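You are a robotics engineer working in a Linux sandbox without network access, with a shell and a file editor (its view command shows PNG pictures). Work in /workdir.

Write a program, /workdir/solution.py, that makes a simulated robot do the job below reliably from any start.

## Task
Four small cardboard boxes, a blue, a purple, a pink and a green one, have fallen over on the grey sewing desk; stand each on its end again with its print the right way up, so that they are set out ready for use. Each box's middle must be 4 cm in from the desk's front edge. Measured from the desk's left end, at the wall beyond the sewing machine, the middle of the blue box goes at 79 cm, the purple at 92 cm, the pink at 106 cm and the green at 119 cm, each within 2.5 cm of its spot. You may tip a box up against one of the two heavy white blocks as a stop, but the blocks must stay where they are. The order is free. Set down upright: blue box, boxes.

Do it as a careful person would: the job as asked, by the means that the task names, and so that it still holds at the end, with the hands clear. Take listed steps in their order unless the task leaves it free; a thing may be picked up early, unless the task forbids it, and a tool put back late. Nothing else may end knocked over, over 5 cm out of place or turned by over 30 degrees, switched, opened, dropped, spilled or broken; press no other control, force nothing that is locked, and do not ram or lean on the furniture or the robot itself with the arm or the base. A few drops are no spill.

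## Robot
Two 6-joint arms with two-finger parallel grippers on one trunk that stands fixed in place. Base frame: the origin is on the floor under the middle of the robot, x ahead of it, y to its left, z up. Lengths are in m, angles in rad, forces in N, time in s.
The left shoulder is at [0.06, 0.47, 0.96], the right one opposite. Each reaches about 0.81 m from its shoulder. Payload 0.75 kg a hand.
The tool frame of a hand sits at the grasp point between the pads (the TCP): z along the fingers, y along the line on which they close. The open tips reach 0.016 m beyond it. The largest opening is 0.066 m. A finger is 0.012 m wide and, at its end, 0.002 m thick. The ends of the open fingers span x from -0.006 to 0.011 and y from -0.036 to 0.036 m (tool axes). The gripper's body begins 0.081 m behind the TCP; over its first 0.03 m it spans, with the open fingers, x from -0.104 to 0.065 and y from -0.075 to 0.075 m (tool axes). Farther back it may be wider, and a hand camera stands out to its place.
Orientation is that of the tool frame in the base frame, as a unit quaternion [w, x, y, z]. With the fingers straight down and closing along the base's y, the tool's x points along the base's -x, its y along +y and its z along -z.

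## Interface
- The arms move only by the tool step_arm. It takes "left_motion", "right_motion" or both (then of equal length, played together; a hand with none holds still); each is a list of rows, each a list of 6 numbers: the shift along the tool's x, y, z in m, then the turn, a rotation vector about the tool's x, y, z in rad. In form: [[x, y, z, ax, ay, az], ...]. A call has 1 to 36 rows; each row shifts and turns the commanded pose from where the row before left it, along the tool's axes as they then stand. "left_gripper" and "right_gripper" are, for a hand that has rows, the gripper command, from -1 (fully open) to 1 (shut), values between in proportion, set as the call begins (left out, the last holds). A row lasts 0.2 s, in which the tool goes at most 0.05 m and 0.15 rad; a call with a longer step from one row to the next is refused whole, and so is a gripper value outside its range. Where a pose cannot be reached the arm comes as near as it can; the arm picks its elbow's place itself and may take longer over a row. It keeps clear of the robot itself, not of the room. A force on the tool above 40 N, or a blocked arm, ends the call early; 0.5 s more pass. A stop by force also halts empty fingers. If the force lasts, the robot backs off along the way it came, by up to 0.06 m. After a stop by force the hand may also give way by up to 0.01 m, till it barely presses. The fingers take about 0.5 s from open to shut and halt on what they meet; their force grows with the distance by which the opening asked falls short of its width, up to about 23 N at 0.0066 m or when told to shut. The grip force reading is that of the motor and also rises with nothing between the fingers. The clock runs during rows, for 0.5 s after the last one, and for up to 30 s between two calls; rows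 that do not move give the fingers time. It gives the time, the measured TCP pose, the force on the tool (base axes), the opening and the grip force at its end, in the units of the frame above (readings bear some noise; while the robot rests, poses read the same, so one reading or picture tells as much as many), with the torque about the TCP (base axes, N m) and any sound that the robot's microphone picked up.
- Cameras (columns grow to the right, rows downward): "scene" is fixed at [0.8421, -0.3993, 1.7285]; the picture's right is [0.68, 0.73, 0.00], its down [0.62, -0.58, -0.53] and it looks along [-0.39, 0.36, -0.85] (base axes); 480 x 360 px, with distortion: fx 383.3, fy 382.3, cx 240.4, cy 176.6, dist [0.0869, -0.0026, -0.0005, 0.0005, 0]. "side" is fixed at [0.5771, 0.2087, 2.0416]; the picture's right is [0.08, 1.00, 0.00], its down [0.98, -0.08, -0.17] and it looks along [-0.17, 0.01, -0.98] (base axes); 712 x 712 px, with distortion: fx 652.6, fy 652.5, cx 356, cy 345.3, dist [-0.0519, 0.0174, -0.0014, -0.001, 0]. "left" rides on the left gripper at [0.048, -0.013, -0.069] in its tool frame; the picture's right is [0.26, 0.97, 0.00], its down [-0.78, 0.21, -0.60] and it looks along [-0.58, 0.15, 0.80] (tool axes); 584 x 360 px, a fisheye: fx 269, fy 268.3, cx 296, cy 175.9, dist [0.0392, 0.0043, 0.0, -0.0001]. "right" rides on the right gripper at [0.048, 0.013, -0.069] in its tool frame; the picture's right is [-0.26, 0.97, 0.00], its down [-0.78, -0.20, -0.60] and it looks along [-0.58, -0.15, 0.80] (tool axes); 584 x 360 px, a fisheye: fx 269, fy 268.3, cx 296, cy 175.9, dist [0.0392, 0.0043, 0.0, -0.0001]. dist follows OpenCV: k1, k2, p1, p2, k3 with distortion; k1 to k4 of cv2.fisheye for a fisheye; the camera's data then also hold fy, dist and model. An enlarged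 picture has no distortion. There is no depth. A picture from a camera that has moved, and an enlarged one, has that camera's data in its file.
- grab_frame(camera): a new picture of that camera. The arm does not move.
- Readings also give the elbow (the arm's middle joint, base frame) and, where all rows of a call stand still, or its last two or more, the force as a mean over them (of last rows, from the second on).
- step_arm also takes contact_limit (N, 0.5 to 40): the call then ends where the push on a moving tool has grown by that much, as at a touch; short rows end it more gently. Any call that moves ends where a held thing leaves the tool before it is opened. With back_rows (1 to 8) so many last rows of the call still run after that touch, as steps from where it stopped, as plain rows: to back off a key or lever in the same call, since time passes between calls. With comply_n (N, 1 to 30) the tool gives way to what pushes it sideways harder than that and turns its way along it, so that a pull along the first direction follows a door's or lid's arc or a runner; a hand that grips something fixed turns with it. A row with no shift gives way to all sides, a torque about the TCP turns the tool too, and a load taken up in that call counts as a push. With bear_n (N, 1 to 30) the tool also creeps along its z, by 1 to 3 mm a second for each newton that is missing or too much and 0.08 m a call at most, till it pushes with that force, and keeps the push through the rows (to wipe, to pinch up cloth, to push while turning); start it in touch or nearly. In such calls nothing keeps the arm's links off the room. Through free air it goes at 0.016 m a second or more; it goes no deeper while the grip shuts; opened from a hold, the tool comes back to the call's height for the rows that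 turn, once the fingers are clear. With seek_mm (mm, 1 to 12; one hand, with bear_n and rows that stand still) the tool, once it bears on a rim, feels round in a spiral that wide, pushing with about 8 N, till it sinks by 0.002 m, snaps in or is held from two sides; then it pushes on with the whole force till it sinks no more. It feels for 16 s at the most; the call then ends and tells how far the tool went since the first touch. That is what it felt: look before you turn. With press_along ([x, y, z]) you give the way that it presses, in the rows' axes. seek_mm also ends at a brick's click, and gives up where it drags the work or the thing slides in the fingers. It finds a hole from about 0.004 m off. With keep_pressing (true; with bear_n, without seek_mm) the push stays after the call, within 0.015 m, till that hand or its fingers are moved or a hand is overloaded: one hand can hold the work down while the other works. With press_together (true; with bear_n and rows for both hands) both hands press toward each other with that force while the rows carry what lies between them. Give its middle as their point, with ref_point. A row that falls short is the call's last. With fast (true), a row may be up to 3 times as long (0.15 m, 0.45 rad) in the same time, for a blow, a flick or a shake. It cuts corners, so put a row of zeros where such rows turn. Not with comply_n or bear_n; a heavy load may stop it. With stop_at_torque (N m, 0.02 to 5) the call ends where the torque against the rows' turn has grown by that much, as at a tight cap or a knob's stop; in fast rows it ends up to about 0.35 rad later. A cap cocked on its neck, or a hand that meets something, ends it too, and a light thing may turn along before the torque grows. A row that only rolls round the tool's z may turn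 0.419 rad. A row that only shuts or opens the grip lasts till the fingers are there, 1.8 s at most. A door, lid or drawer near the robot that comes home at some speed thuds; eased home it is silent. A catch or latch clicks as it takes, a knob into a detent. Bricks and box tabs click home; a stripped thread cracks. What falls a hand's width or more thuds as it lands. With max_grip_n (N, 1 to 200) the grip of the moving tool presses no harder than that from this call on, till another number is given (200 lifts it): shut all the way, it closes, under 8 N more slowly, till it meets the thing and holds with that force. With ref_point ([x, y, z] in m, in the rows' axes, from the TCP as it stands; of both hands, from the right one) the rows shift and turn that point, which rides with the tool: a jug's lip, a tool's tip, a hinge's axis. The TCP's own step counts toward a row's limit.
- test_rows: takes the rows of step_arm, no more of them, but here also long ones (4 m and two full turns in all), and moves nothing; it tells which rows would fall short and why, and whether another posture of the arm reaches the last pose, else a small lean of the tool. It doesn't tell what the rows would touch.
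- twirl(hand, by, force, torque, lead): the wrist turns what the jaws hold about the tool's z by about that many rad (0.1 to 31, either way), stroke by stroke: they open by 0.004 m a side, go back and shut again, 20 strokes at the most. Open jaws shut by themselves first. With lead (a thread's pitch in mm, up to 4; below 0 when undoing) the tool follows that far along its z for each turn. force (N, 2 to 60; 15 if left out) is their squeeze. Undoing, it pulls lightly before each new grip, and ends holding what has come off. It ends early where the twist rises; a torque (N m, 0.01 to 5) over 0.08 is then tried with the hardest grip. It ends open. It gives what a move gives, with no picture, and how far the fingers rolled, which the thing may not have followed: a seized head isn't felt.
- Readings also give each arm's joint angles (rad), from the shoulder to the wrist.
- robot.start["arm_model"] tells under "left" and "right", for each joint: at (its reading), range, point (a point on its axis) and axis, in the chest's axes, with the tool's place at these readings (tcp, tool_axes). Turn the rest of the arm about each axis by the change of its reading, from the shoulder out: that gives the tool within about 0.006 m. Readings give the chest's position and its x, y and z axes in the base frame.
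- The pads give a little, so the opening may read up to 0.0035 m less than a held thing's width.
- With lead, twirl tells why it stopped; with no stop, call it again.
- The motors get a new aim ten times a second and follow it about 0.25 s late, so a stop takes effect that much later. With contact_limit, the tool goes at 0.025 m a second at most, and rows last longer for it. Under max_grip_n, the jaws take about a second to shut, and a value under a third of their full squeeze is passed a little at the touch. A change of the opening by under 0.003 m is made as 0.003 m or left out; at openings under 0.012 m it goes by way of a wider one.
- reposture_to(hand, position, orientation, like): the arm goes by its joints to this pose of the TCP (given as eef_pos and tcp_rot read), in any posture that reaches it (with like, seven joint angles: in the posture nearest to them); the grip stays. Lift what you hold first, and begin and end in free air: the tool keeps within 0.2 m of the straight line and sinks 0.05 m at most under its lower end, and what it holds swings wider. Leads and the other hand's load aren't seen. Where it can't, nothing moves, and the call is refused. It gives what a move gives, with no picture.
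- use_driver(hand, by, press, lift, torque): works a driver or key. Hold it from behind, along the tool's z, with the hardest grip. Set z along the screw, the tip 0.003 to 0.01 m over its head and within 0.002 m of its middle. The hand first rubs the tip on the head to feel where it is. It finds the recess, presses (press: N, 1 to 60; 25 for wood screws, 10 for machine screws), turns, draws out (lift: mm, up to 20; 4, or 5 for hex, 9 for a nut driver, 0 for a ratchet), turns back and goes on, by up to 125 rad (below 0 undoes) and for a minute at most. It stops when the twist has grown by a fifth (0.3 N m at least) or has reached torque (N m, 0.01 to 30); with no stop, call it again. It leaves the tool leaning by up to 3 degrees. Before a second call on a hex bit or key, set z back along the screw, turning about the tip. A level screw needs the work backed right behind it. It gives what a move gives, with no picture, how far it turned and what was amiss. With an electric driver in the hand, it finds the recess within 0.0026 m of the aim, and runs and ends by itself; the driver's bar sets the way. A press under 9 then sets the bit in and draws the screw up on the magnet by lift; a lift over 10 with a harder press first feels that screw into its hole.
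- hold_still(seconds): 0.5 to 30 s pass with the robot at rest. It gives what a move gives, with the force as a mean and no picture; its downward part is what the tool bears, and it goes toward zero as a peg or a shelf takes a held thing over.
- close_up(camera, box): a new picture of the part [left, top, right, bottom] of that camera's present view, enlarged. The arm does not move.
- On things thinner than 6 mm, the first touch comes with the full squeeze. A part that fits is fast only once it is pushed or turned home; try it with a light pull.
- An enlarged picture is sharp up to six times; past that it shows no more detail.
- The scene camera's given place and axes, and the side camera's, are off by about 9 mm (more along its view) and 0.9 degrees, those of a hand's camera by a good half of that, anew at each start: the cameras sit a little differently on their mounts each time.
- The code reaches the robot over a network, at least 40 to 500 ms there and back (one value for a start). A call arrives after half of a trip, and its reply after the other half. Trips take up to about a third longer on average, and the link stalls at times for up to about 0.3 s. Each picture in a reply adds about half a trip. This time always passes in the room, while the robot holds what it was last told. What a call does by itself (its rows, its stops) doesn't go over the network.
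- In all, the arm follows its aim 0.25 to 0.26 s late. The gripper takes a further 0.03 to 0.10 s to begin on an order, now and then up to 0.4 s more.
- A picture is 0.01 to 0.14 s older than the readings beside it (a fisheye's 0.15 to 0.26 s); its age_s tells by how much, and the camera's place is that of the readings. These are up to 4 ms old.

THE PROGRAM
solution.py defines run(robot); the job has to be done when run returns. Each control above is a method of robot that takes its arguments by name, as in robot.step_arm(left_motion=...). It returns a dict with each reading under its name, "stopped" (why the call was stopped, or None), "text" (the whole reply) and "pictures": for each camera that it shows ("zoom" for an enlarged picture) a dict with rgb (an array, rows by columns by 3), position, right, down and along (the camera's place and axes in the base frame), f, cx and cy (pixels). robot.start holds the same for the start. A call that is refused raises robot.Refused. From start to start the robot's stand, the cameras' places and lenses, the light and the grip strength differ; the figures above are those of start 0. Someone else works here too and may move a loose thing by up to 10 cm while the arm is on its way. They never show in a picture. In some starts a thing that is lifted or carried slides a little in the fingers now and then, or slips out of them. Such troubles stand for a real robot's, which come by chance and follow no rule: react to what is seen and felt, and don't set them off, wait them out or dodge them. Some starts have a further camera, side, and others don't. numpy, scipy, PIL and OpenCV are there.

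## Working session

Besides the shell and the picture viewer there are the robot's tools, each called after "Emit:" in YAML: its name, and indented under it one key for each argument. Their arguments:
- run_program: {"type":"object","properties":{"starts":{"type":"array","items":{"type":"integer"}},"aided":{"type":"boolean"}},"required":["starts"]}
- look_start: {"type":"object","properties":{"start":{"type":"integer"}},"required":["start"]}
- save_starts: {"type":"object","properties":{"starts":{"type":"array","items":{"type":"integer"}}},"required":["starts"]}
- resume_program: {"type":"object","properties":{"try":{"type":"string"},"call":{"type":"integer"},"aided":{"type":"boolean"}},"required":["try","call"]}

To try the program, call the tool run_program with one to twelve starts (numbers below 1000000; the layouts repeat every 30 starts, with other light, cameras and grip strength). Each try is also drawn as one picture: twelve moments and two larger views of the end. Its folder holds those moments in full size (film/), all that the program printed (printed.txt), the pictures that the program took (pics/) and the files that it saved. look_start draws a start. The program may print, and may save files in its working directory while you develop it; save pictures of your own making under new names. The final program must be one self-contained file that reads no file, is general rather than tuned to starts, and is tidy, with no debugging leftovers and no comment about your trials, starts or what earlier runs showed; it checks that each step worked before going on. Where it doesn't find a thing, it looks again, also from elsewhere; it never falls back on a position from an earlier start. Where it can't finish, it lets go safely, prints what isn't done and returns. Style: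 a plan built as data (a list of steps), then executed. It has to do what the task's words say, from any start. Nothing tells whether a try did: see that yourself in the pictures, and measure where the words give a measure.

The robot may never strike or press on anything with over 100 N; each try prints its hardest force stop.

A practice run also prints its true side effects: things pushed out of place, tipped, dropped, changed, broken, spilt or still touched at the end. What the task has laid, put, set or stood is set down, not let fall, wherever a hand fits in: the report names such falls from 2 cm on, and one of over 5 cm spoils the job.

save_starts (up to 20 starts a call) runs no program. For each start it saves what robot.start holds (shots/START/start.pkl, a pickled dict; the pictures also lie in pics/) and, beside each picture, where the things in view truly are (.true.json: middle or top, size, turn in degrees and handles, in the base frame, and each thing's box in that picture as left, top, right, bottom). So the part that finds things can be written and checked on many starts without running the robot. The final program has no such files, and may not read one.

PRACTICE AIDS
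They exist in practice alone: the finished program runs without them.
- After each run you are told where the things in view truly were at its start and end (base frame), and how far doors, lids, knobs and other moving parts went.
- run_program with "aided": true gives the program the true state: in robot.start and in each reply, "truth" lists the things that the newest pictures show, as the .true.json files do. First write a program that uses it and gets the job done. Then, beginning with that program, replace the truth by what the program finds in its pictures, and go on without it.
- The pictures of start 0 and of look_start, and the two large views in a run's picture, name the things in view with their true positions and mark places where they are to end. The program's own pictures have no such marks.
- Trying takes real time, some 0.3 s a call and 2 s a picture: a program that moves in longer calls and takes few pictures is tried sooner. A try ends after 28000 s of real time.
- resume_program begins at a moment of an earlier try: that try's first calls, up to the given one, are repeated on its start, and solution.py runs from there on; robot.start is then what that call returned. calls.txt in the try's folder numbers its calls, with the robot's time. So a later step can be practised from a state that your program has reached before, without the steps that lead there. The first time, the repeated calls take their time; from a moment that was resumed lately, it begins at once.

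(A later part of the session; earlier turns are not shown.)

View /workdir/view/scenes.png

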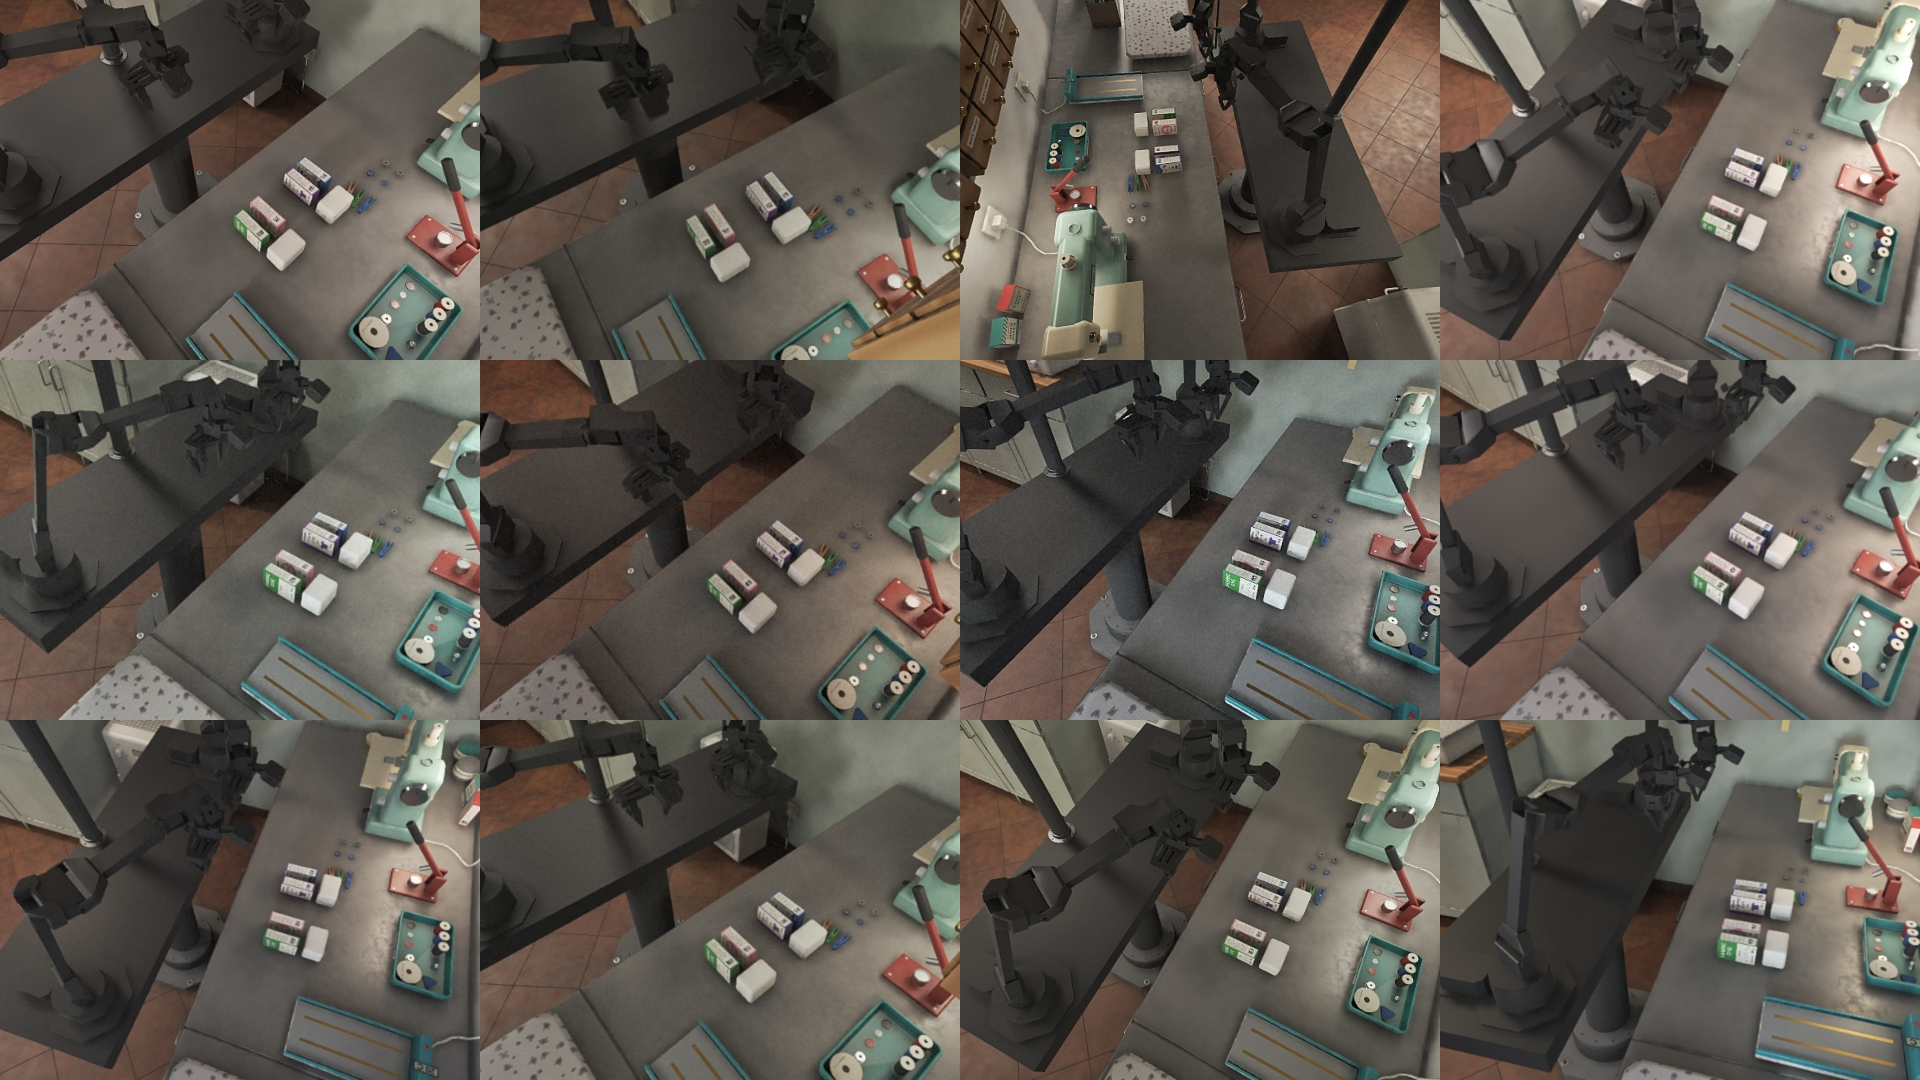

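View /workdir/view/sides.png

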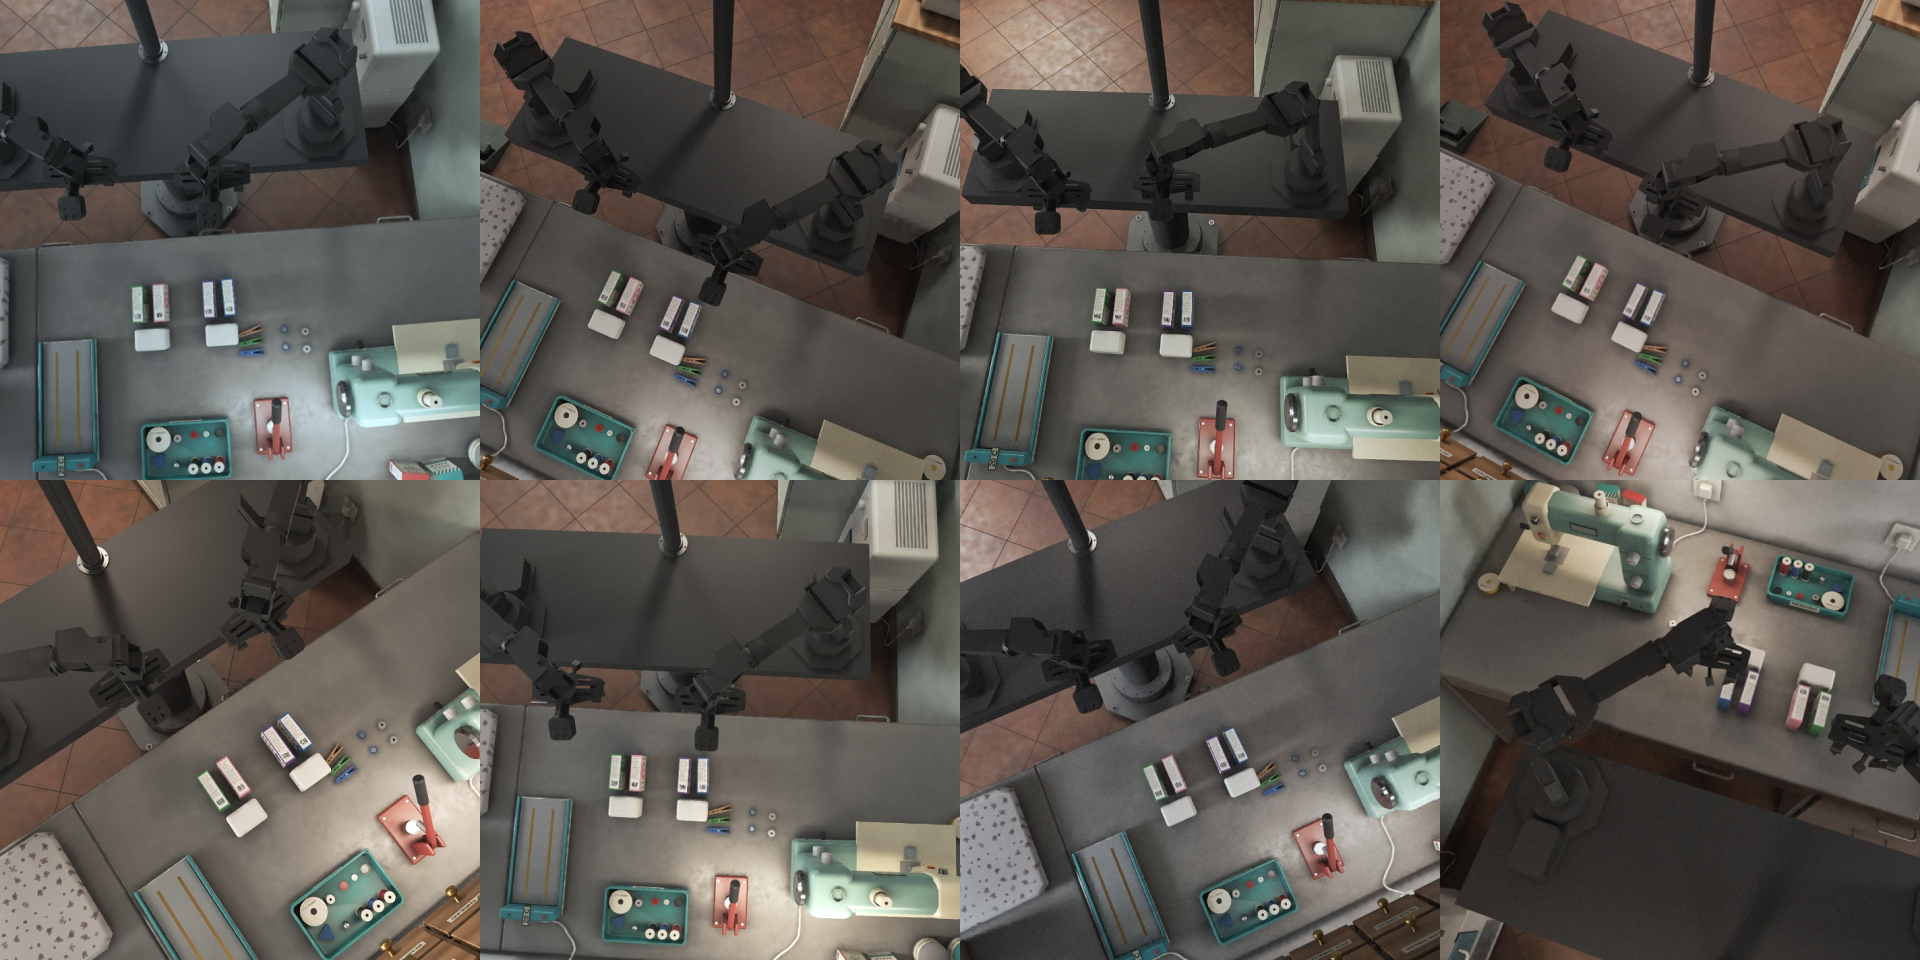

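```bash
cd /workdir; cat > tools/lib0.py <<'E'
import numpy as np, pickle, time
from scipy.spatial.transform import Rotation as Rot
def quat2R(q): return Rot.from_quat([q[1],q[2],q[3],q[0]]).as_matrix()
def rv(v): return Rot.from_rotvec(v).as_matrix()
def logR(R): return Rot.from_matrix(R).as_rotvec()
DOWN=np.diag([-1.,1.,-1.])
def hand_R(pitch=0,yaw=0,roll=0):
    return rv([0,0,np.radians(yaw)])@rv([0,-np.radians(pitch),0])@DOWN@rv([0,0,np.radians(roll)])
class Rig:
    def __init__(s,robot):
        s.r=robot; s.last=robot.start; s.log=[]
        s.cmd={h:s.meas(h) for h in('left','right')}
    def meas(s,h): return np.array(s.last[h+'_eef_pos']),quat2R(s.last[h+'_tcp_rot'])
    def keep(s,tag,rep):
        if 'left_eef_pos' in rep: s.last=rep
        s.log.append((tag,rep,{h:s.cmd[h] for h in s.cmd})); return rep
    def move(s,h,p,R,grip=None,step=0.03,turn=0.1,still=0,tag='move',**kw):
        p0,R0=s.cmd[h]; p=np.array(p,float)
        w=logR(R0.T@R); n=int(max(1,np.ceil(np.linalg.norm(p-p0)/step),np.ceil(np.linalg.norm(w)/turn)))
        rows=[]
        for i in range(n):
            Ri=R0@rv(w*i/n); rows.append(list(map(float,np.r_[Ri.T@(p-p0)/n,w/n])))
        rows+=[[0.]*6]*still
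        for k in range(0,len(rows),36):
            a={h+'_motion':rows[k:k+36]}
            if grip is not None: a[h+'_gripper']=grip
            rep=s.r.step_arm(**a,**kw)
        s.cmd[h]=(p,R); s.keep(tag,rep)
        pm,Rm=s.meas(h)
        print(tag,h,'cmd',np.round(p,3),'err mm',np.round((pm-p)*1000,1),'deg',np.round(np.degrees(logR(Rm@R.T)),1),'F',rep[h+'_ft_force'],'open',rep[h+'_opening'],rep[h+'_grasp_force'],'stop',rep['stopped'],'pics',list(rep.get('pictures',{})),'t',rep['clock'])
        return rep
    def grab(s,c,tag='grab'): return s.keep(tag,s.r.grab_frame(camera=c))
    def zoom(s,c,box,tag='zoom'): return s.keep(tag,s.r.close_up(camera=c,box=[int(b) for b in box]))
    def save(s): pickle.dump((s.r.start,s.log),open('log.pkl','wb'))
E
cat tools/lib0.py - > solution.py <<'E'
def run(robot):
    g=Rig(robot)
    print([k for k in robot.start])
    r=g.zoom('side',[180,380,380,560]); print(r['text']); print({k:(v.shape if k=='rgb' else v) for k,v in r['pictures']['zoom'].items()})
    r=g.zoom('scene',[220,140,360,280])
    r=g.move('left',[0.40,0.176,0.95],hand_R(0)); print(r['text'])
    r=g.move('left',[0.40,0.176,0.95],hand_R(0),still=2)
    r=g.move('left',[0.40,0.176,0.95],hand_R(0),still=2)
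    r=g.grab('left'); print(r['text'])
    r=g.move('left',[0.44,0.176,0.86],hand_R(0))
    r=g.grab('left')
    r=g.zoom('left',[180,60,400,300]); print({k:(v.shape if k=='rgb' else v) for k,v in r['pictures']['zoom'].items()})
    r=g.move('left',[0.45,0.176,0.83],hand_R(45))
    r=g.grab('left')
    r=g.zoom('left',[180,20,420,260])
    r=g.zoom('scene',[200,40,400,240])
    r=g.zoom('side',[240,250,480,490])
    r=g.move('left',[0.45,0.176,0.83],hand_R(45),grip=-0.5,still=3)
    r=g.grab('left')
    r=g.move('left',[0.45,0.176,0.83],hand_R(45),grip=0.0,still=3)
    r=g.grab('left')
    r=g.move('left',[0.45,0.176,0.83],hand_R(45),grip=1,still=3)
    r=g.grab('left')
    print(robot.test_rows(left_motion=[[0,0,0.5,0,0,0]])['text'])
    r=g.move('left',[0.40,0.176,0.98],hand_R(0),grip=-1)
    r=g.move('left',[0.40,0.65,0.98],hand_R(0,90))
    r=g.grab('left')
    g.save()
E
```

```text
(no output)
```

Emit:
run_program:
  starts: [0]
  aided: true

```text
start 0: the program ran to its end; ended at 22 s after 24 calls; force stops 0; side effects: none; picture: runs/003_start0/film.png
truly, at the start (base frame, m): fabric dye box middle [0.537, 0.176, 0.755], turned -88.0 degrees; desk front top [0.47, 0.23, 0.72], turned -90.0 degrees; fabric dye box middle [0.539, -0.08, 0.755], turned 88.0 degrees; fabric dye box middle [0.54, 0.12, 0.755], turned 159.0 degrees; colour sheets box middle [0.54, -0.02, 0.755], turned -167.0 degrees
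truly, at the end (base frame, m): fabric dye box middle [0.537, 0.176, 0.755], turned -88.0 degrees; desk front top [0.47, 0.23, 0.72], turned -90.0 degrees; fabric dye box middle [0.539, -0.08, 0.755], turned 88.0 degrees; fabric dye box middle [0.54, 0.12, 0.755], turned 159.0 degrees; colour sheets box middle [0.54, -0.02, 0.755], turned -167.0 degrees; stitch dial middle [0.728, 0.505, 0.945], turned to 0.0 degrees (shut 0.0, open 180.0); sewing machine run button middle [0.747, 0.785, 0.915], slid to -0.0 (shut 0.0, open 0.003); clutch dial middle [0.728, 0.505, 0.845], turned to 0.0 degrees (shut 0.0, open 90.0); left sewing drawer middle [0.543, 0.721, 0.627], slid to 0.0 (shut 0.0, open 0.36); sewing machine switch middle [0.699, 0.54, 0.753], turned to -0.0 degrees (shut 0.0, open 50.0); bobbin cover middle [0.729, 0.785, 0.792], slid to 0.0 (shut 0.0, open 0.045); thread spool middle [0.8, 0.61, 1.037], turned -90.0 degrees; hem ruler middle [0.535, 0.998, 1.154], turned 0.0 degrees; sewing machine middle [0.78, 0.685, 0.875], turned -90.0 degrees; empty bobbin middle [0.65, 0.39, 0.726], turned -90.0 degrees
truly, parts that move: clothes peg jaw turns from 0 (shut) to 18 (open) degrees: -0 at the start, -0 to -0 on the way, -0 at the end; right sewing drawer slides from 0 (shut) to 360 (open) mm: 0 at the start, 0 to 0 on the way, 0 at the end; clothes peg jaw turns from 0 (shut) to 18 (open) degrees: -0 at the start, -0 to -0 on the way, -0 at the end; clothes peg jaw turns from 0 (shut) to 18 (open) degrees: -0 at the start, -0 to -0 on the way, -0 at the end; stitch dial turns from 0 (shut) to 180 (open) degrees: 0 at the start, 0 to 0 on the way, 0 at the end; sewing machine run button slides from 0 (shut) to 3 (open) mm: -0 at the start, -0 to -0 on the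 way, -0 at the end; clutch dial turns from 0 (shut) to 90 (open) degrees: 0 at the start, 0 to 0 on the way, 0 at the end; left sewing drawer slides from 0 (shut) to 360 (open) mm: 0 at the start, 0 to 0 on the way, 0 at the end
 6.4] open 0.0659 0.0 stop None pics [] t 2.5
clock: 2.5
left_eef_pos: [0.3997, 0.173, 0.9551]
left_tcp_rot: [0.005, -0.002, 1.0, -0.005]
left_ft_force: [2.0, -2.8, 6.4]
left_wrist_torque: [0.27, 0.23, 0.03]
left_opening: 0.0659
left_grasp_force: 0.0
left_joint angles: [0.719, 0.339, 0.0, 1.461, 0.002, 1.326, 0.721]
left_elbow: [0.177, 0.367, 1.2229]
right_eef_pos: [0.2682, -0.11, 1.067]
right_tcp_rot: [-0.004, 0.001, 1.0, -0.003]
right_ft_force: [-4.1, -4.5, -2.7]
right_wrist_torque: [0.19, -0.18, 0.01]
right_opening: 0.0659
right_grasp_force: 0.0
right_joint angles: [1.044, 0.202, 0.0, 1.285, 0.005, 1.663, 1.045]
right_elbow: [0.1201, -0.367, 1.2419]
left joints allow a turn about the tool's z of: [3.665, -2.269]
chest position: [-0.0, -0.0, 0.9602]
chest axes: [[1.0, 0.0, 0.0], [0.0, 1.0, 0.0], [0.0, 0.0, 1.0]]
move left cmd [0.4   0.176 0.95 ] err mm [-0.4 -3.   3.8] deg [-0.5 -0.5  0.1] F [-2.8, 1.4, 3.1] open 0.0659 0.0 stop None pics [] t 3.7
move left cmd [0.4   0.176 0.95 ] err mm [-0.4 -2.9  3.5] deg [-0.5 -0.5  0.1] F [-2.4, 0.9, 4.3] open 0.0659 0.1 stop None pics [] t 5.0
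taken
move left cmd [0.44  0.176 0.86 ] err mm [-3.  -1.   2.1] deg [0.  0.1 0. ] F [-12.9, 8.6, 1.6] open 0.0659 0.0 stop None pics [] t 6.6
{'position': array([0.3894, 0.1614, 0.9306]), 'right': array([-2.571e-01,  9.664e-01,  6.000e-04]), 'down': array([0.7762, 0.2061, 0.5959]), 'along': array([ 0.5757,  0.1536, -0.8031]), 'f': 577.8, 'cx': 308.0, 'cy': 280.5, 'age_s': 0.237, 'rgb': (584, 584, 3)}
move left cmd [0.45  0.176 0.83 ] err mm [ 2.9 -3.8  6.7] deg [-1.2 -0.2  0.5] F [3.0, -0.7, 4.0] open 0.0659 0.2 stop None pics [] t 9.3
move left cmd [0.45  0.176 0.83 ] err mm [ 3.3 -3.6  6. ] deg [-0.9 -0.6  0.3] F [3.6, -0.5, 5.5] open 0.05 0.2 stop None pics [] t 11.7
move left cmd [0.45  0.176 0.83 ] err mm [ 2.  -3.   4.5] deg [-0.7 -0.3 -0.2] F [2.1, -0.8, 3.4] open 0.033 0.0 stop None pics [] t 13.8
move left cmd [0.45  0.176 0.83 ] err mm [ 1.7 -2.8  4.1] deg [-0.6 -0.3 -0. ] F [2.0, -1.9, 2.9] open 0.0 17.8 stop None pics [] t 15.7
left hand would fall short: row 1 (row 1: joint 2 at its end (1 is at the shoulder); short by 0.249 m and 0.0 rad; no clear posture reaches the last pose from here)
move left cmd [0.4   0.176 0.98 ] err mm [-0.8  0.8 -0.8] deg [-0.2 -0.2 -0.1] F [-8.8, 7.4, -4.8] open 0.0659 0.1 stop None pics [] t 18.3
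move left cmd [0.4  0.65 0.98] err mm [-0.6 -6.1 -3.4] deg [-1.  -0.3 -0.6] F [-11.1, -6.4, -4.8] open 0.0659 0.1 stop None pics [] t 22.2
```

```bash
cd /workdir; ls runs/003_start0 runs/003_start0/pics | head -80; cat runs/003_start0/calls.txt | cut -c1-150; head -8 runs/003_start0/printed.txt | cut -c1-600
```

```text
runs/003_start0:
calls.txt
film
film.png
log.pkl
pics
printed.txt
solution.py

runs/003_start0/pics:
000_left.json
000_left.png
000_right.json
000_right.png
000_scene.json
000_scene.png
000_side.json
000_side.png
001_zoom.json
001_zoom.png
002_zoom.json
002_zoom.png
006_left.json
006_left.png
009_left.json
009_left.png
010_zoom.json
010_zoom.png
012_left.json
012_left.png
013_zoom.json
013_zoom.png
014_zoom.json
014_zoom.png
015_zoom.json
015_zoom.png
018_left.json
018_left.png
020_left.json
020_left.png
023_left.json
023_left.png
028_left.json
028_left.png
1 0.1 s close_up
2 0.3 s close_up
3 2.5 s step_arm
4 3.7 s step_arm
5 5.0 s step_arm
6 5.1 s grab_frame
7 6.6 s step_arm
8 6.8 s grab_frame
9 7.0 s close_up
10 9.3 s step_arm
11 9.5 s grab_frame
12 9.7 s close_up
13 9.9 s close_up
14 10.1 s close_up
15 11.7 s step_arm
16 11.8 s grab_frame
17 13.8 s step_arm
18 13.9 s grab_frame
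19 15.7 s step_arm
20 15.8 s grab_frame
21 16.1 s test_rows
22 18.3 s step_arm
23 22.2 s step_arm
24 22.3 s grab_frame
['stopped', 'text', 'clock', 'left_eef_pos', 'left_tcp_rot', 'left_ft_force', 'left_wrist_torque', 'left_opening', 'left_grasp_force', 'left_joint angles', 'left_elbow', 'right_eef_pos', 'right_tcp_rot', 'right_ft_force', 'right_wrist_torque', 'right_opening', 'right_grasp_force', 'right_joint angles', 'right_elbow', 'chest position', 'chest axes', 'truth', 'pictures', 'arm_model']
3.53 times; it has an f, cx and cy of its own
{'position': array([0.5771, 0.2087, 2.0416]), 'right': array([0.0847, 0.9964, 0.    ]), 'down': array([ 0.9814, -0.0834, -0.1727]), 'along': array([-0.1721,  0.0146, -0.985 ]), 'f': 2303.3, 'cx': 626.5, 'cy': -88.2, 'age_s': 0.039, 'rgb': (712, 712, 3)}
move left cmd [0.4   0.176 0.95 ] err mm [-0.3 -3.   5.1] deg [-0.6 -0.6  0.2] F [2.0, -2.8, 6.4] open 0.0659 0.0 stop None pics [] t 2.5
clock: 2.5
left_eef_pos: [0.3997, 0.173, 0.9551]
left_tcp_rot: [0.005, -0.002, 1.0, -0.005]
left_ft_force: [2.0, -2.8, 6.4]
```

View /workdir/runs/003_start0/film.png

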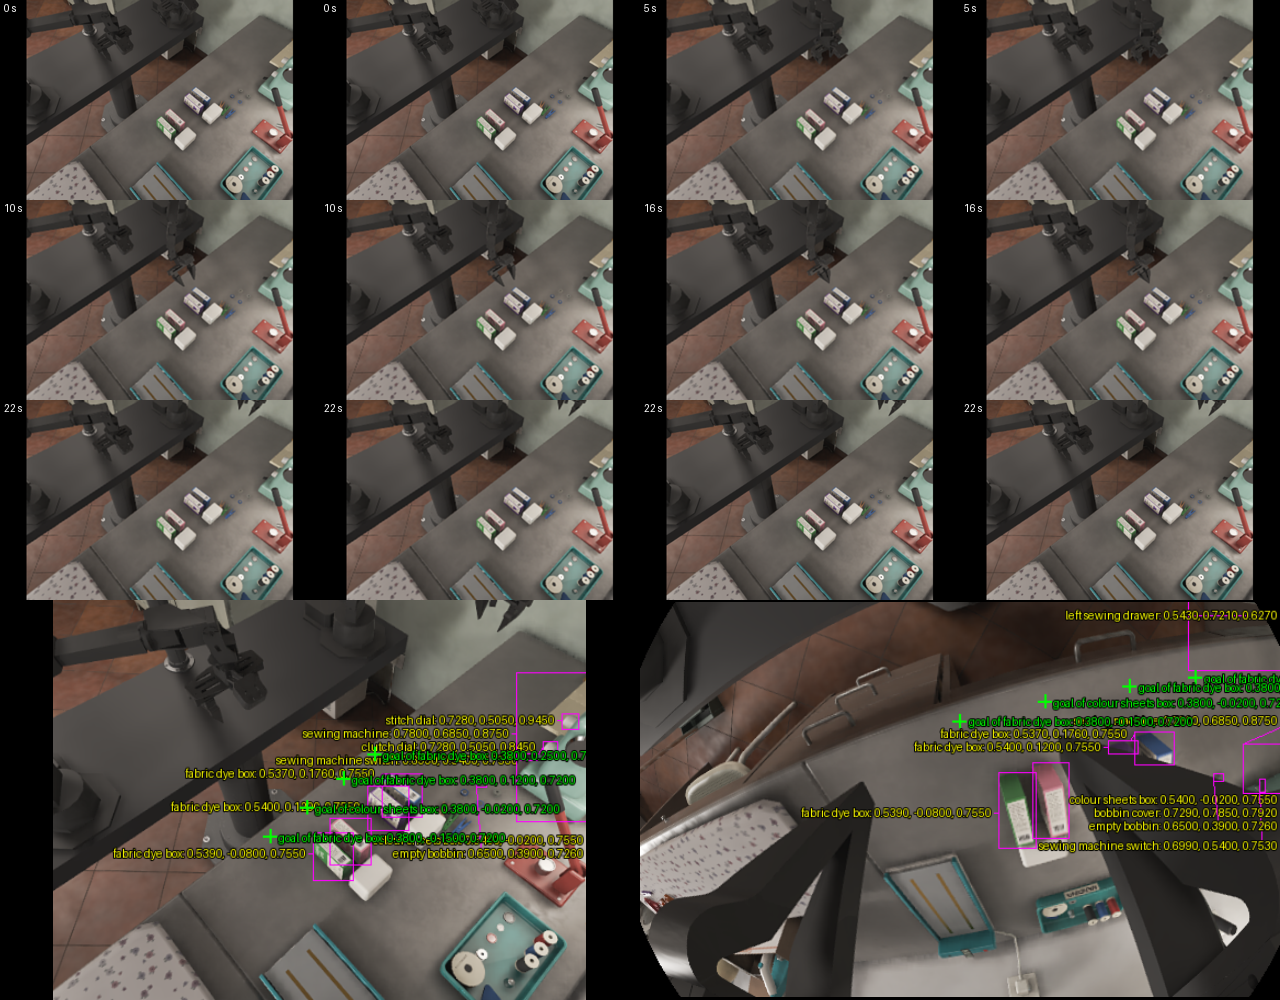

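```bash
cd /workdir; cat > tools/mont.py <<'E'
import sys, cv2, numpy as np
def mont(ims,cols,out,h=None):
    if h: ims=[cv2.resize(i,(int(i.shape[1]*h/i.shape[0]),h),interpolation=cv2.INTER_AREA if h<i.shape[0] else cv2.INTER_LINEAR) for i in ims]
    H=max(i.shape[0] for i in ims); W=max(i.shape[1] for i in ims)
    rows=(len(ims)+cols-1)//cols
    m=np.zeros((rows*H,cols*W,3),np.uint8)
    for k,i in enumerate(ims):
        r,c=divmod(k,cols); m[r*H:r*H+i.shape[0],c*W:c*W+i.shape[1]]=i
    cv2.imwrite(out,m)
if __name__=='__main__':
    out,cols,h=sys.argv[1],int(sys.argv[2]),int(sys.argv[3])
    mont([cv2.imread(f) for f in sys.argv[4:]],cols,out,h or None)
E
P=runs/003_start0/pics; python3 tools/mont.py view/a.png 3 560 $P/001_zoom.png $P/002_zoom.png $P/010_zoom.png $P/013_zoom.png $P/014_zoom.png $P/015_zoom.png;  python3 tools/mont.py view/b.png 3 0 $P/006_left.png $P/009_left.png $P/012_left.png $P/018_left.png $P/020_left.png $P/023_left.png $P/028_left.png
```

```text
(no output)
```

View /workdir/view/a.png

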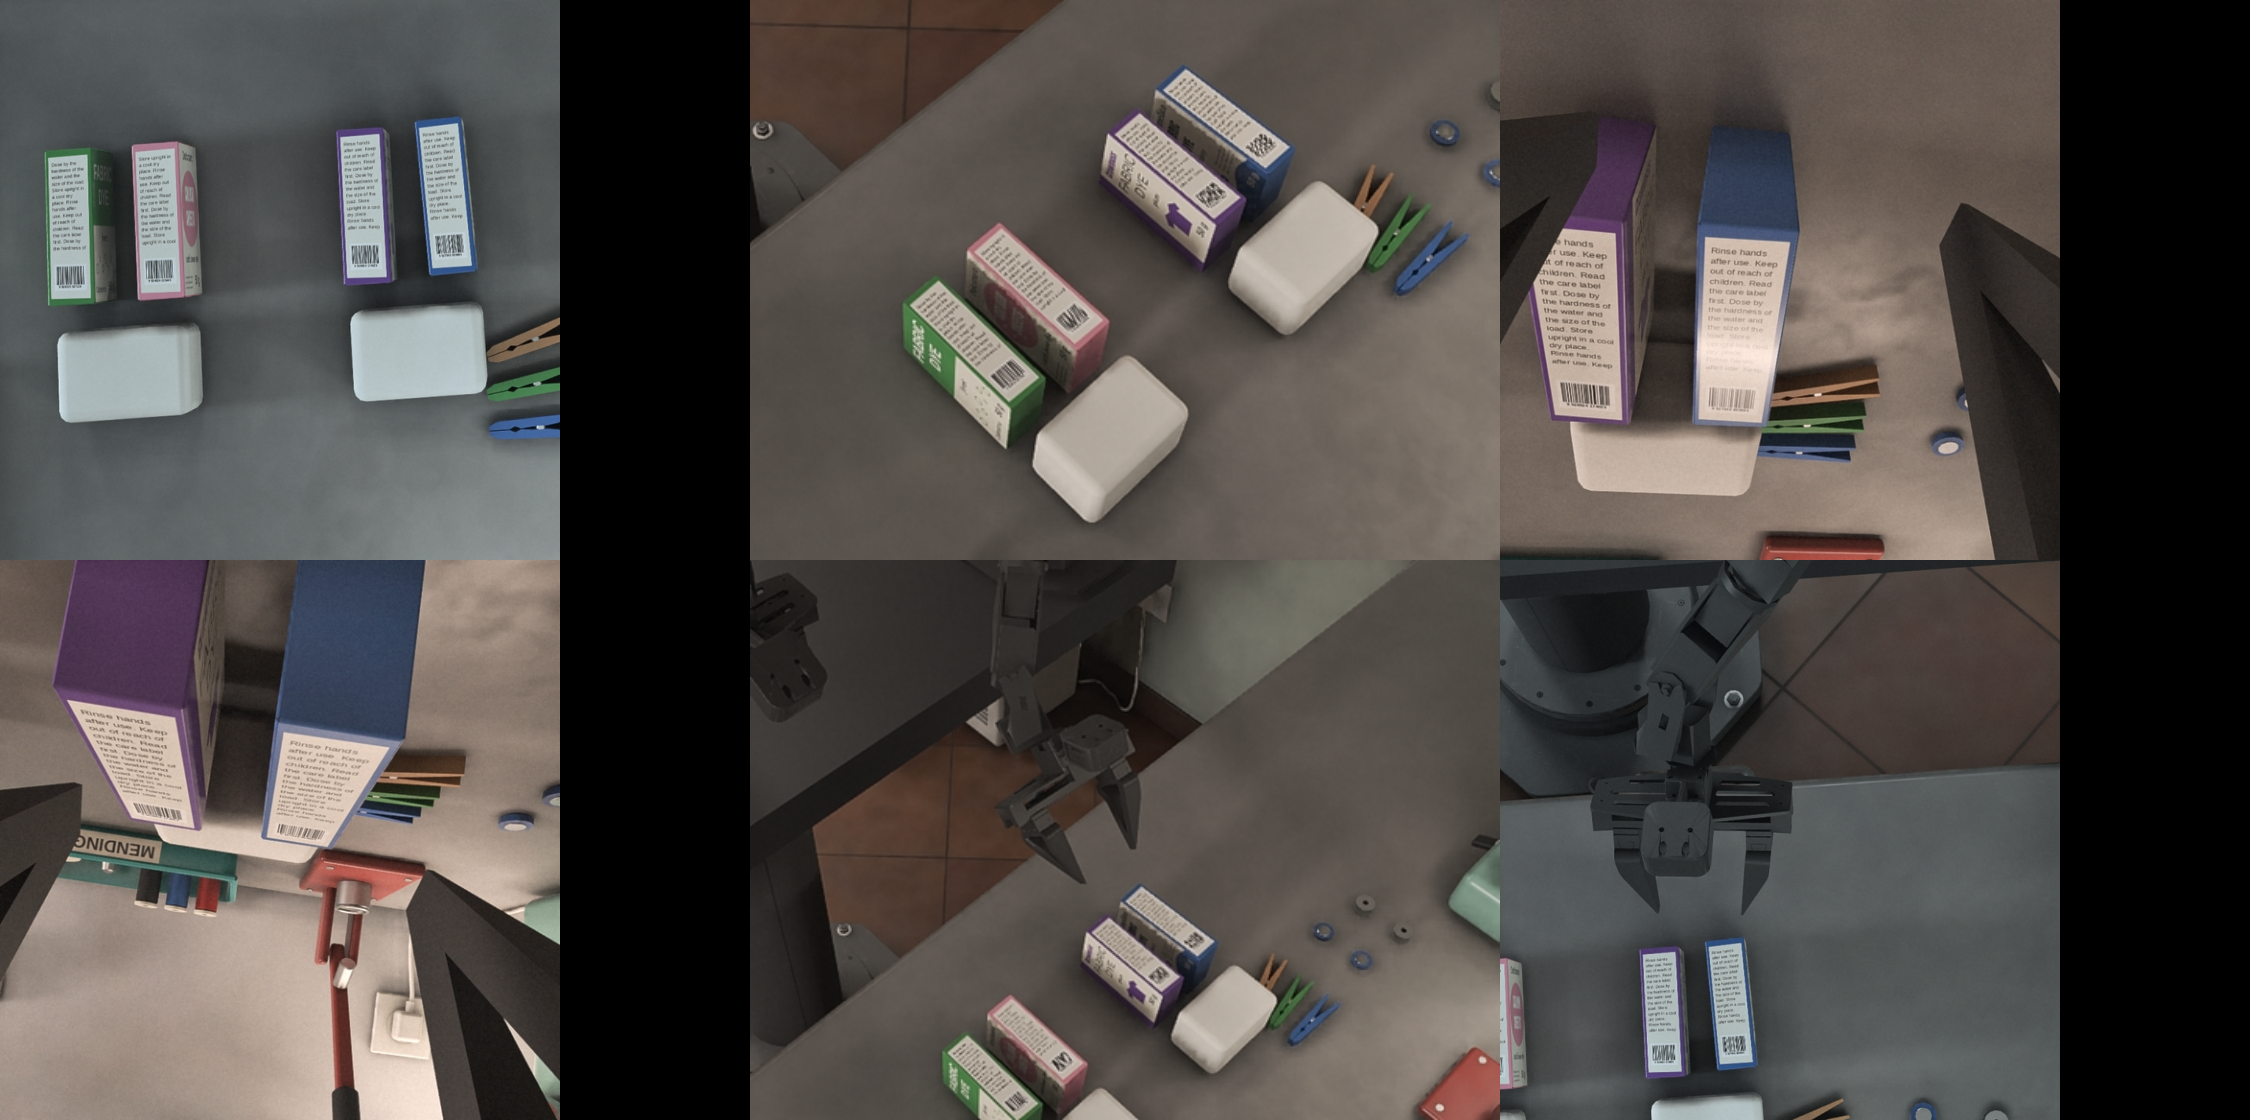

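View /workdir/view/b.png

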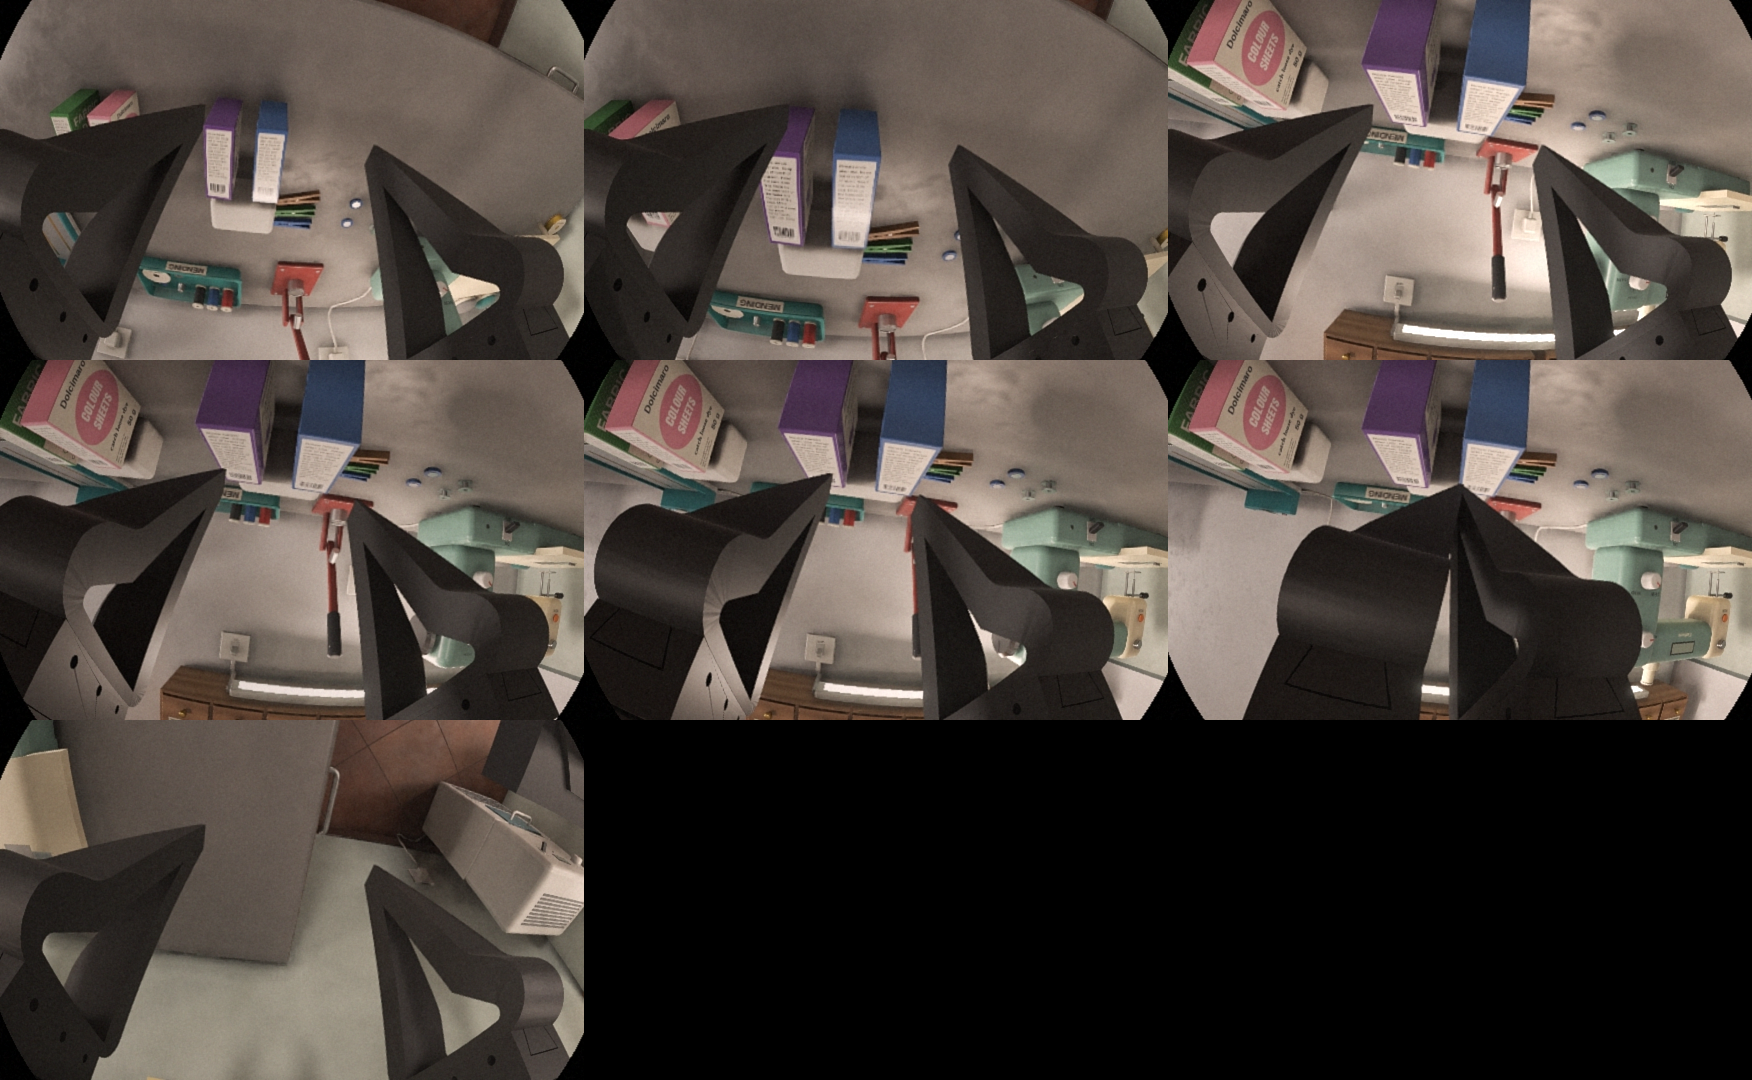

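```bash
cd /workdir; cat >> tools/lib0.py <<'E'
def proj(c,P):
    P=np.atleast_2d(P)-c['position']; x,y,z=P@c['right'],P@c['down'],P@c['along']
    x,y=x/z,y/z; r2=x*x+y*y; d=c.get('dist')
    if d is None: s=1
    elif c['model']=='fisheye':
        r=np.sqrt(r2)+1e-12; t=np.arctan(r); s=t*(1+d[0]*t**2+d[1]*t**4+d[2]*t**6+d[3]*t**8)/r
    else: s=1+d[0]*r2+d[1]*r2*r2
    return np.c_[c['cx']+c['f']*x*s,c['cy']+c.get('fy',c['f'])*y*s]
def zoom_at(g,cam,p,half,tag='zoom'):
    c=g.r.start['pictures'][cam]; u,v=proj(c,np.array(p,float))[0]; h=half*c['f']/np.linalg.norm(np.array(p)-c['position'])
    H,W=c['rgb'].shape[:2]
    return g.zoom(cam,[max(0,u-h),max(0,v-h),min(W,u+h),min(H,v+h)],tag)
E
cat tools/lib0.py - > solution.py <<'E'
def run(robot):
    g=Rig(robot)
    p=np.array([0.52,0.36,0.98])
    g.move('left',[0.42,0.36,1.0],hand_R(20))
    for roll in (0,90):
        R=hand_R(80,0,roll)
        g.move('left',p,R,still=3)
        zoom_at(g,'side',p-0.08*R[:,2],0.16,f'hand{roll}')
    g.move('left',p,R,still=3,grip=0.03)
    zoom_at(g,'side',p-0.08*R[:,2],0.16,f'hand90b')
    R=hand_R(80,0,0)
    g.move('left',p,R,still=3)
    zoom_at(g,'side',p-0.08*R[:,2],0.16,f'hand0b')
    g.move('left',[0.45,0.35,0.9],hand_R(0),grip=-1)
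    for grip in(-1,-0.5,0,0.5,0.95):
        g.move('left',[0.45,0.40,0.84],hand_R(-20),grip=grip,still=3); g.grab('left','fingerL')
    g.move('left',[0.45,0.35,0.9],hand_R(0),grip=-1)
    # views
    for p,R in [([0.53,0.27,0.86],hand_R(0,-90)),([0.50,0.15,0.90],hand_R(0,0)),([0.45,0.15,0.95],hand_R(0,0)),([0.42,0.05,1.0],hand_R(0,0)),([0.40,0.15,0.9],hand_R(20,0)),([0.42,0.15,0.86],hand_R(30,0)),([0.42,0.12,0.85],hand_R(45,0)),([0.45,0.12,0.82],hand_R(45,0)),([0.47,0.10,0.9],hand_R(0,-60)),([0.40,0.3,0.92],hand_R(0,-30,0)),([0.45,0.25,0.92],hand_R(0,60,0))]:
        g.move('left',p,R,still=2); g.grab('left','viewL')
    g.move('left',[0.3,0.4,1.0],hand_R(0))
    for p,R in [([0.42,-0.05,1.0],hand_R(0,0)),([0.45,-0.05,0.95],hand_R(0,0)),([0.53,-0.17,0.86],hand_R(0,90)),([0.52,0.02,0.87],hand_R(0,90)),([0.50,-0.05,0.90],hand_R(0,0)),([0.40,-0.05,0.9],hand_R(20,0)),([0.42,-0.08,0.86],hand_R(30,0)),([0.42,-0.02,0.85],hand_R(45,0)),([0.45,-0.02,0.82],hand_R(45,0)),([0.42,-0.2,0.92],hand_R(0,30))]:
        g.move('right',p,R,still=2); g.grab('right','viewR')
    for grip in(-1,-0.5,0,0.5,0.95):
        g.move('right',[0.47,-0.2,0.84],hand_R(-20),grip=grip,still=3); g.grab('right','fingerR')
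    g.move('right',[0.3,-0.35,1.0],hand_R(0),grip=-1)
    for cam in('scene','side'):
        zoom_at(g,cam,[0.54,0.15,0.75],0.11,'pair'); zoom_at(g,cam,[0.54,-0.05,0.75],0.11,'pair'); zoom_at(g,cam,[0.48,0.05,0.75],0.3,'all')
    g.save()
E
```

```text
(no output)
```

Emit:
run_program:
  starts: [0]

```text
start 0: the program ran to its end; ended at 107 s after 81 calls; force stops 0; side effects: none; picture: runs/004_start0/film.png
truly, at the start (base frame, m): fabric dye box middle [0.537, 0.176, 0.755], turned -88.0 degrees; desk front top [0.47, 0.23, 0.72], turned -90.0 degrees; fabric dye box middle [0.539, -0.08, 0.755], turned 88.0 degrees; fabric dye box middle [0.54, 0.12, 0.755], turned 159.0 degrees; colour sheets box middle [0.54, -0.02, 0.755], turned -167.0 degrees
truly, at the end (base frame, m): fabric dye box middle [0.537, 0.176, 0.755], turned -88.0 degrees; desk front top [0.47, 0.23, 0.72], turned -90.0 degrees; fabric dye box middle [0.539, -0.08, 0.755], turned 88.0 degrees; fabric dye box middle [0.54, 0.12, 0.755], turned 159.0 degrees; colour sheets box middle [0.54, -0.02, 0.755], turned -167.0 degrees; stitch dial middle [0.728, 0.505, 0.945], turned to 0.0 degrees (shut 0.0, open 180.0); fabric-wrapped button blank middle [0.64, 0.33, 0.723], turned -90.0 degrees; empty bobbin middle [0.65, 0.39, 0.726], turned -90.0 degrees
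truly, parts that move: stitch dial turns from 0 (shut) to 180 (open) degrees: 0 at the start, 0 to 0 on the way, 0 at the end; clutch dial turns from 0 (shut) to 90 (open) degrees: 0 at the start, 0 to 0 on the way, 0 at the end; clothes peg jaw turns from 0 (shut) to 18 (open) degrees: -0 at the start, -0 to -0 on the way, -0 at the end; sewing machine handwheel turns from 0 (shut) to 360 (open) degrees: -0 at the start, -0 to -0 on the way, -0 at the end; clothes peg jaw turns from 0 (shut) to 18 (open) degrees: -0 at the start, -0 to -0 on the way, -0 at the end; clothes peg jaw turns from 0 (shut) to 18 (open) degrees: -0 at the start, -0 to -0 on the way, -0 at the end; sewing machine switch turns from 0 (shut) to 50 (open) degrees: -0 at the start, -0 to -0 on the way, -0 at the end; clothes peg jaw turns from 0 (shut) to 18 (open) degrees: -0 at the start, -0 to -0 on the way, -0 at the end
  -0.3] F [-13.7, 8.5, -2.5] open 0.0659 0.1 stop None pics [] t 63.3
move left cmd [0.3 0.4 1. ] err mm [ 1.6 -2.9 -1.9] deg [-0.6  0.3  0.2] F [10.8, -4.7, 1.3] open 0.0659 0.0 stop None pics [] t 66.4
move right cmd [ 0.42 -0.05  1.  ] err mm [0.1 2.1 9.2] deg [ 1.  -0.6  0. ] F [-0.6, 0.1, 3.9] open 0.0659 0.0 stop None pics [] t 68.6
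move right cmd [ 0.45 -0.05  0.95] err mm [0.5 0.4 0.6] deg [0.2 0.2 0.1] F [3.6, 5.5, 4.5] open 0.0659 0.1 stop None pics [] t 70.3
move right cmd [ 0.53 -0.17  0.86] err mm [-2.6  2.1 -9.9] deg [-0.2  1.2  0.2] F [17.2, 13.5, 0.6] open 0.0659 0.0 stop None pics [] t 74.8
move right cmd [0.52 0.02 0.87] err mm [   5.7 -116.9   -1.3] deg [0.6 0.1 0. ] F [-7.5, -7.3, 1.5] open 0.0659 0.1 stop None pics [] t 76.4
move right cmd [ 0.5  -0.05  0.9 ] err mm [   1.7 -118.7  -23.7] deg [-0.5  1.8  0.6] F [22.9, 16.6, -1.7] open 0.0659 0.1 stop None pics [] t 81.0
move right cmd [ 0.4  -0.05  0.9 ] err mm [   6.1 -120.7  -17.7] deg [-0.8  1.1 -0.3] F [12.6, 12.7, -4.1] open 0.0659 0.2 stop None pics [] t 83.0
move right cmd [ 0.42 -0.08  0.86] err mm [   4.1 -116.7   -5.2] deg [0.5 0.1 0. ] F [4.4, 6.5, 1.3] open 0.0659 0.0 stop None pics [] t 84.7
move right cmd [ 0.42 -0.02  0.85] err mm [   4.4 -120.    -3. ] deg [ 0.6 -0.  -0.1] F [-6.7, -11.3, 4.7] open 0.0659 0.0 stop None pics [] t 86.6
move right cmd [ 0.45 -0.02  0.82] err mm [   3.7 -116.6   -3.5] deg [ 0.3 -0.2 -0. ] F [-8.1, -8.4, 6.7] open 0.0659 0.0 stop None pics [] t 88.2
move right cmd [ 0.42 -0.2   0.92] err mm [   0.8 -119.6  -20.7] deg [-0.   1.8  0. ] F [0.8, 1.8, -8.9] open 0.0659 0.0 stop None pics [] t 91.5
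move right cmd [ 0.47 -0.2   0.84] err mm [   3.5 -115.6   -5.2] deg [0.9 0.  0.4] F [-18.1, -3.8, 1.6] open 0.0659 0.2 stop None pics [] t 94.4
move right cmd [ 0.47 -0.2   0.84] err mm [   3.8 -115.6   -5.2] deg [0.7 0.  0.1] F [-13.1, -4.7, 2.1] open 0.05 0.0 stop None pics [] t 96.2
move right cmd [ 0.47 -0.2   0.84] err mm [   4.2 -115.9   -5.2] deg [0.8 0.  0.2] F [-8.0, -2.9, 2.5] open 0.033 0.1 stop None pics [] t 98.1
move right cmd [ 0.47 -0.2   0.84] err mm [   4.4 -116.2   -5.3] deg [0.7 0.  0.1] F [-10.9, -3.7, 1.6] open 0.0169 0.1 stop None pics [] t 100.0
move right cmd [ 0.47 -0.2   0.84] err mm [   4.2 -115.4   -5.4] deg [1.  0.  0.3] F [-4.5, -0.6, 3.0] open 0.002 0.0 stop None pics [] t 102.3
move right cmd [ 0.3  -0.35  1.  ] err mm [   7.5 -117.3  -13.6] deg [1.1 0.6 0.3] F [12.0, 0.8, 0.9] open 0.0659 0.0 stop None pics [] t 105.1
```

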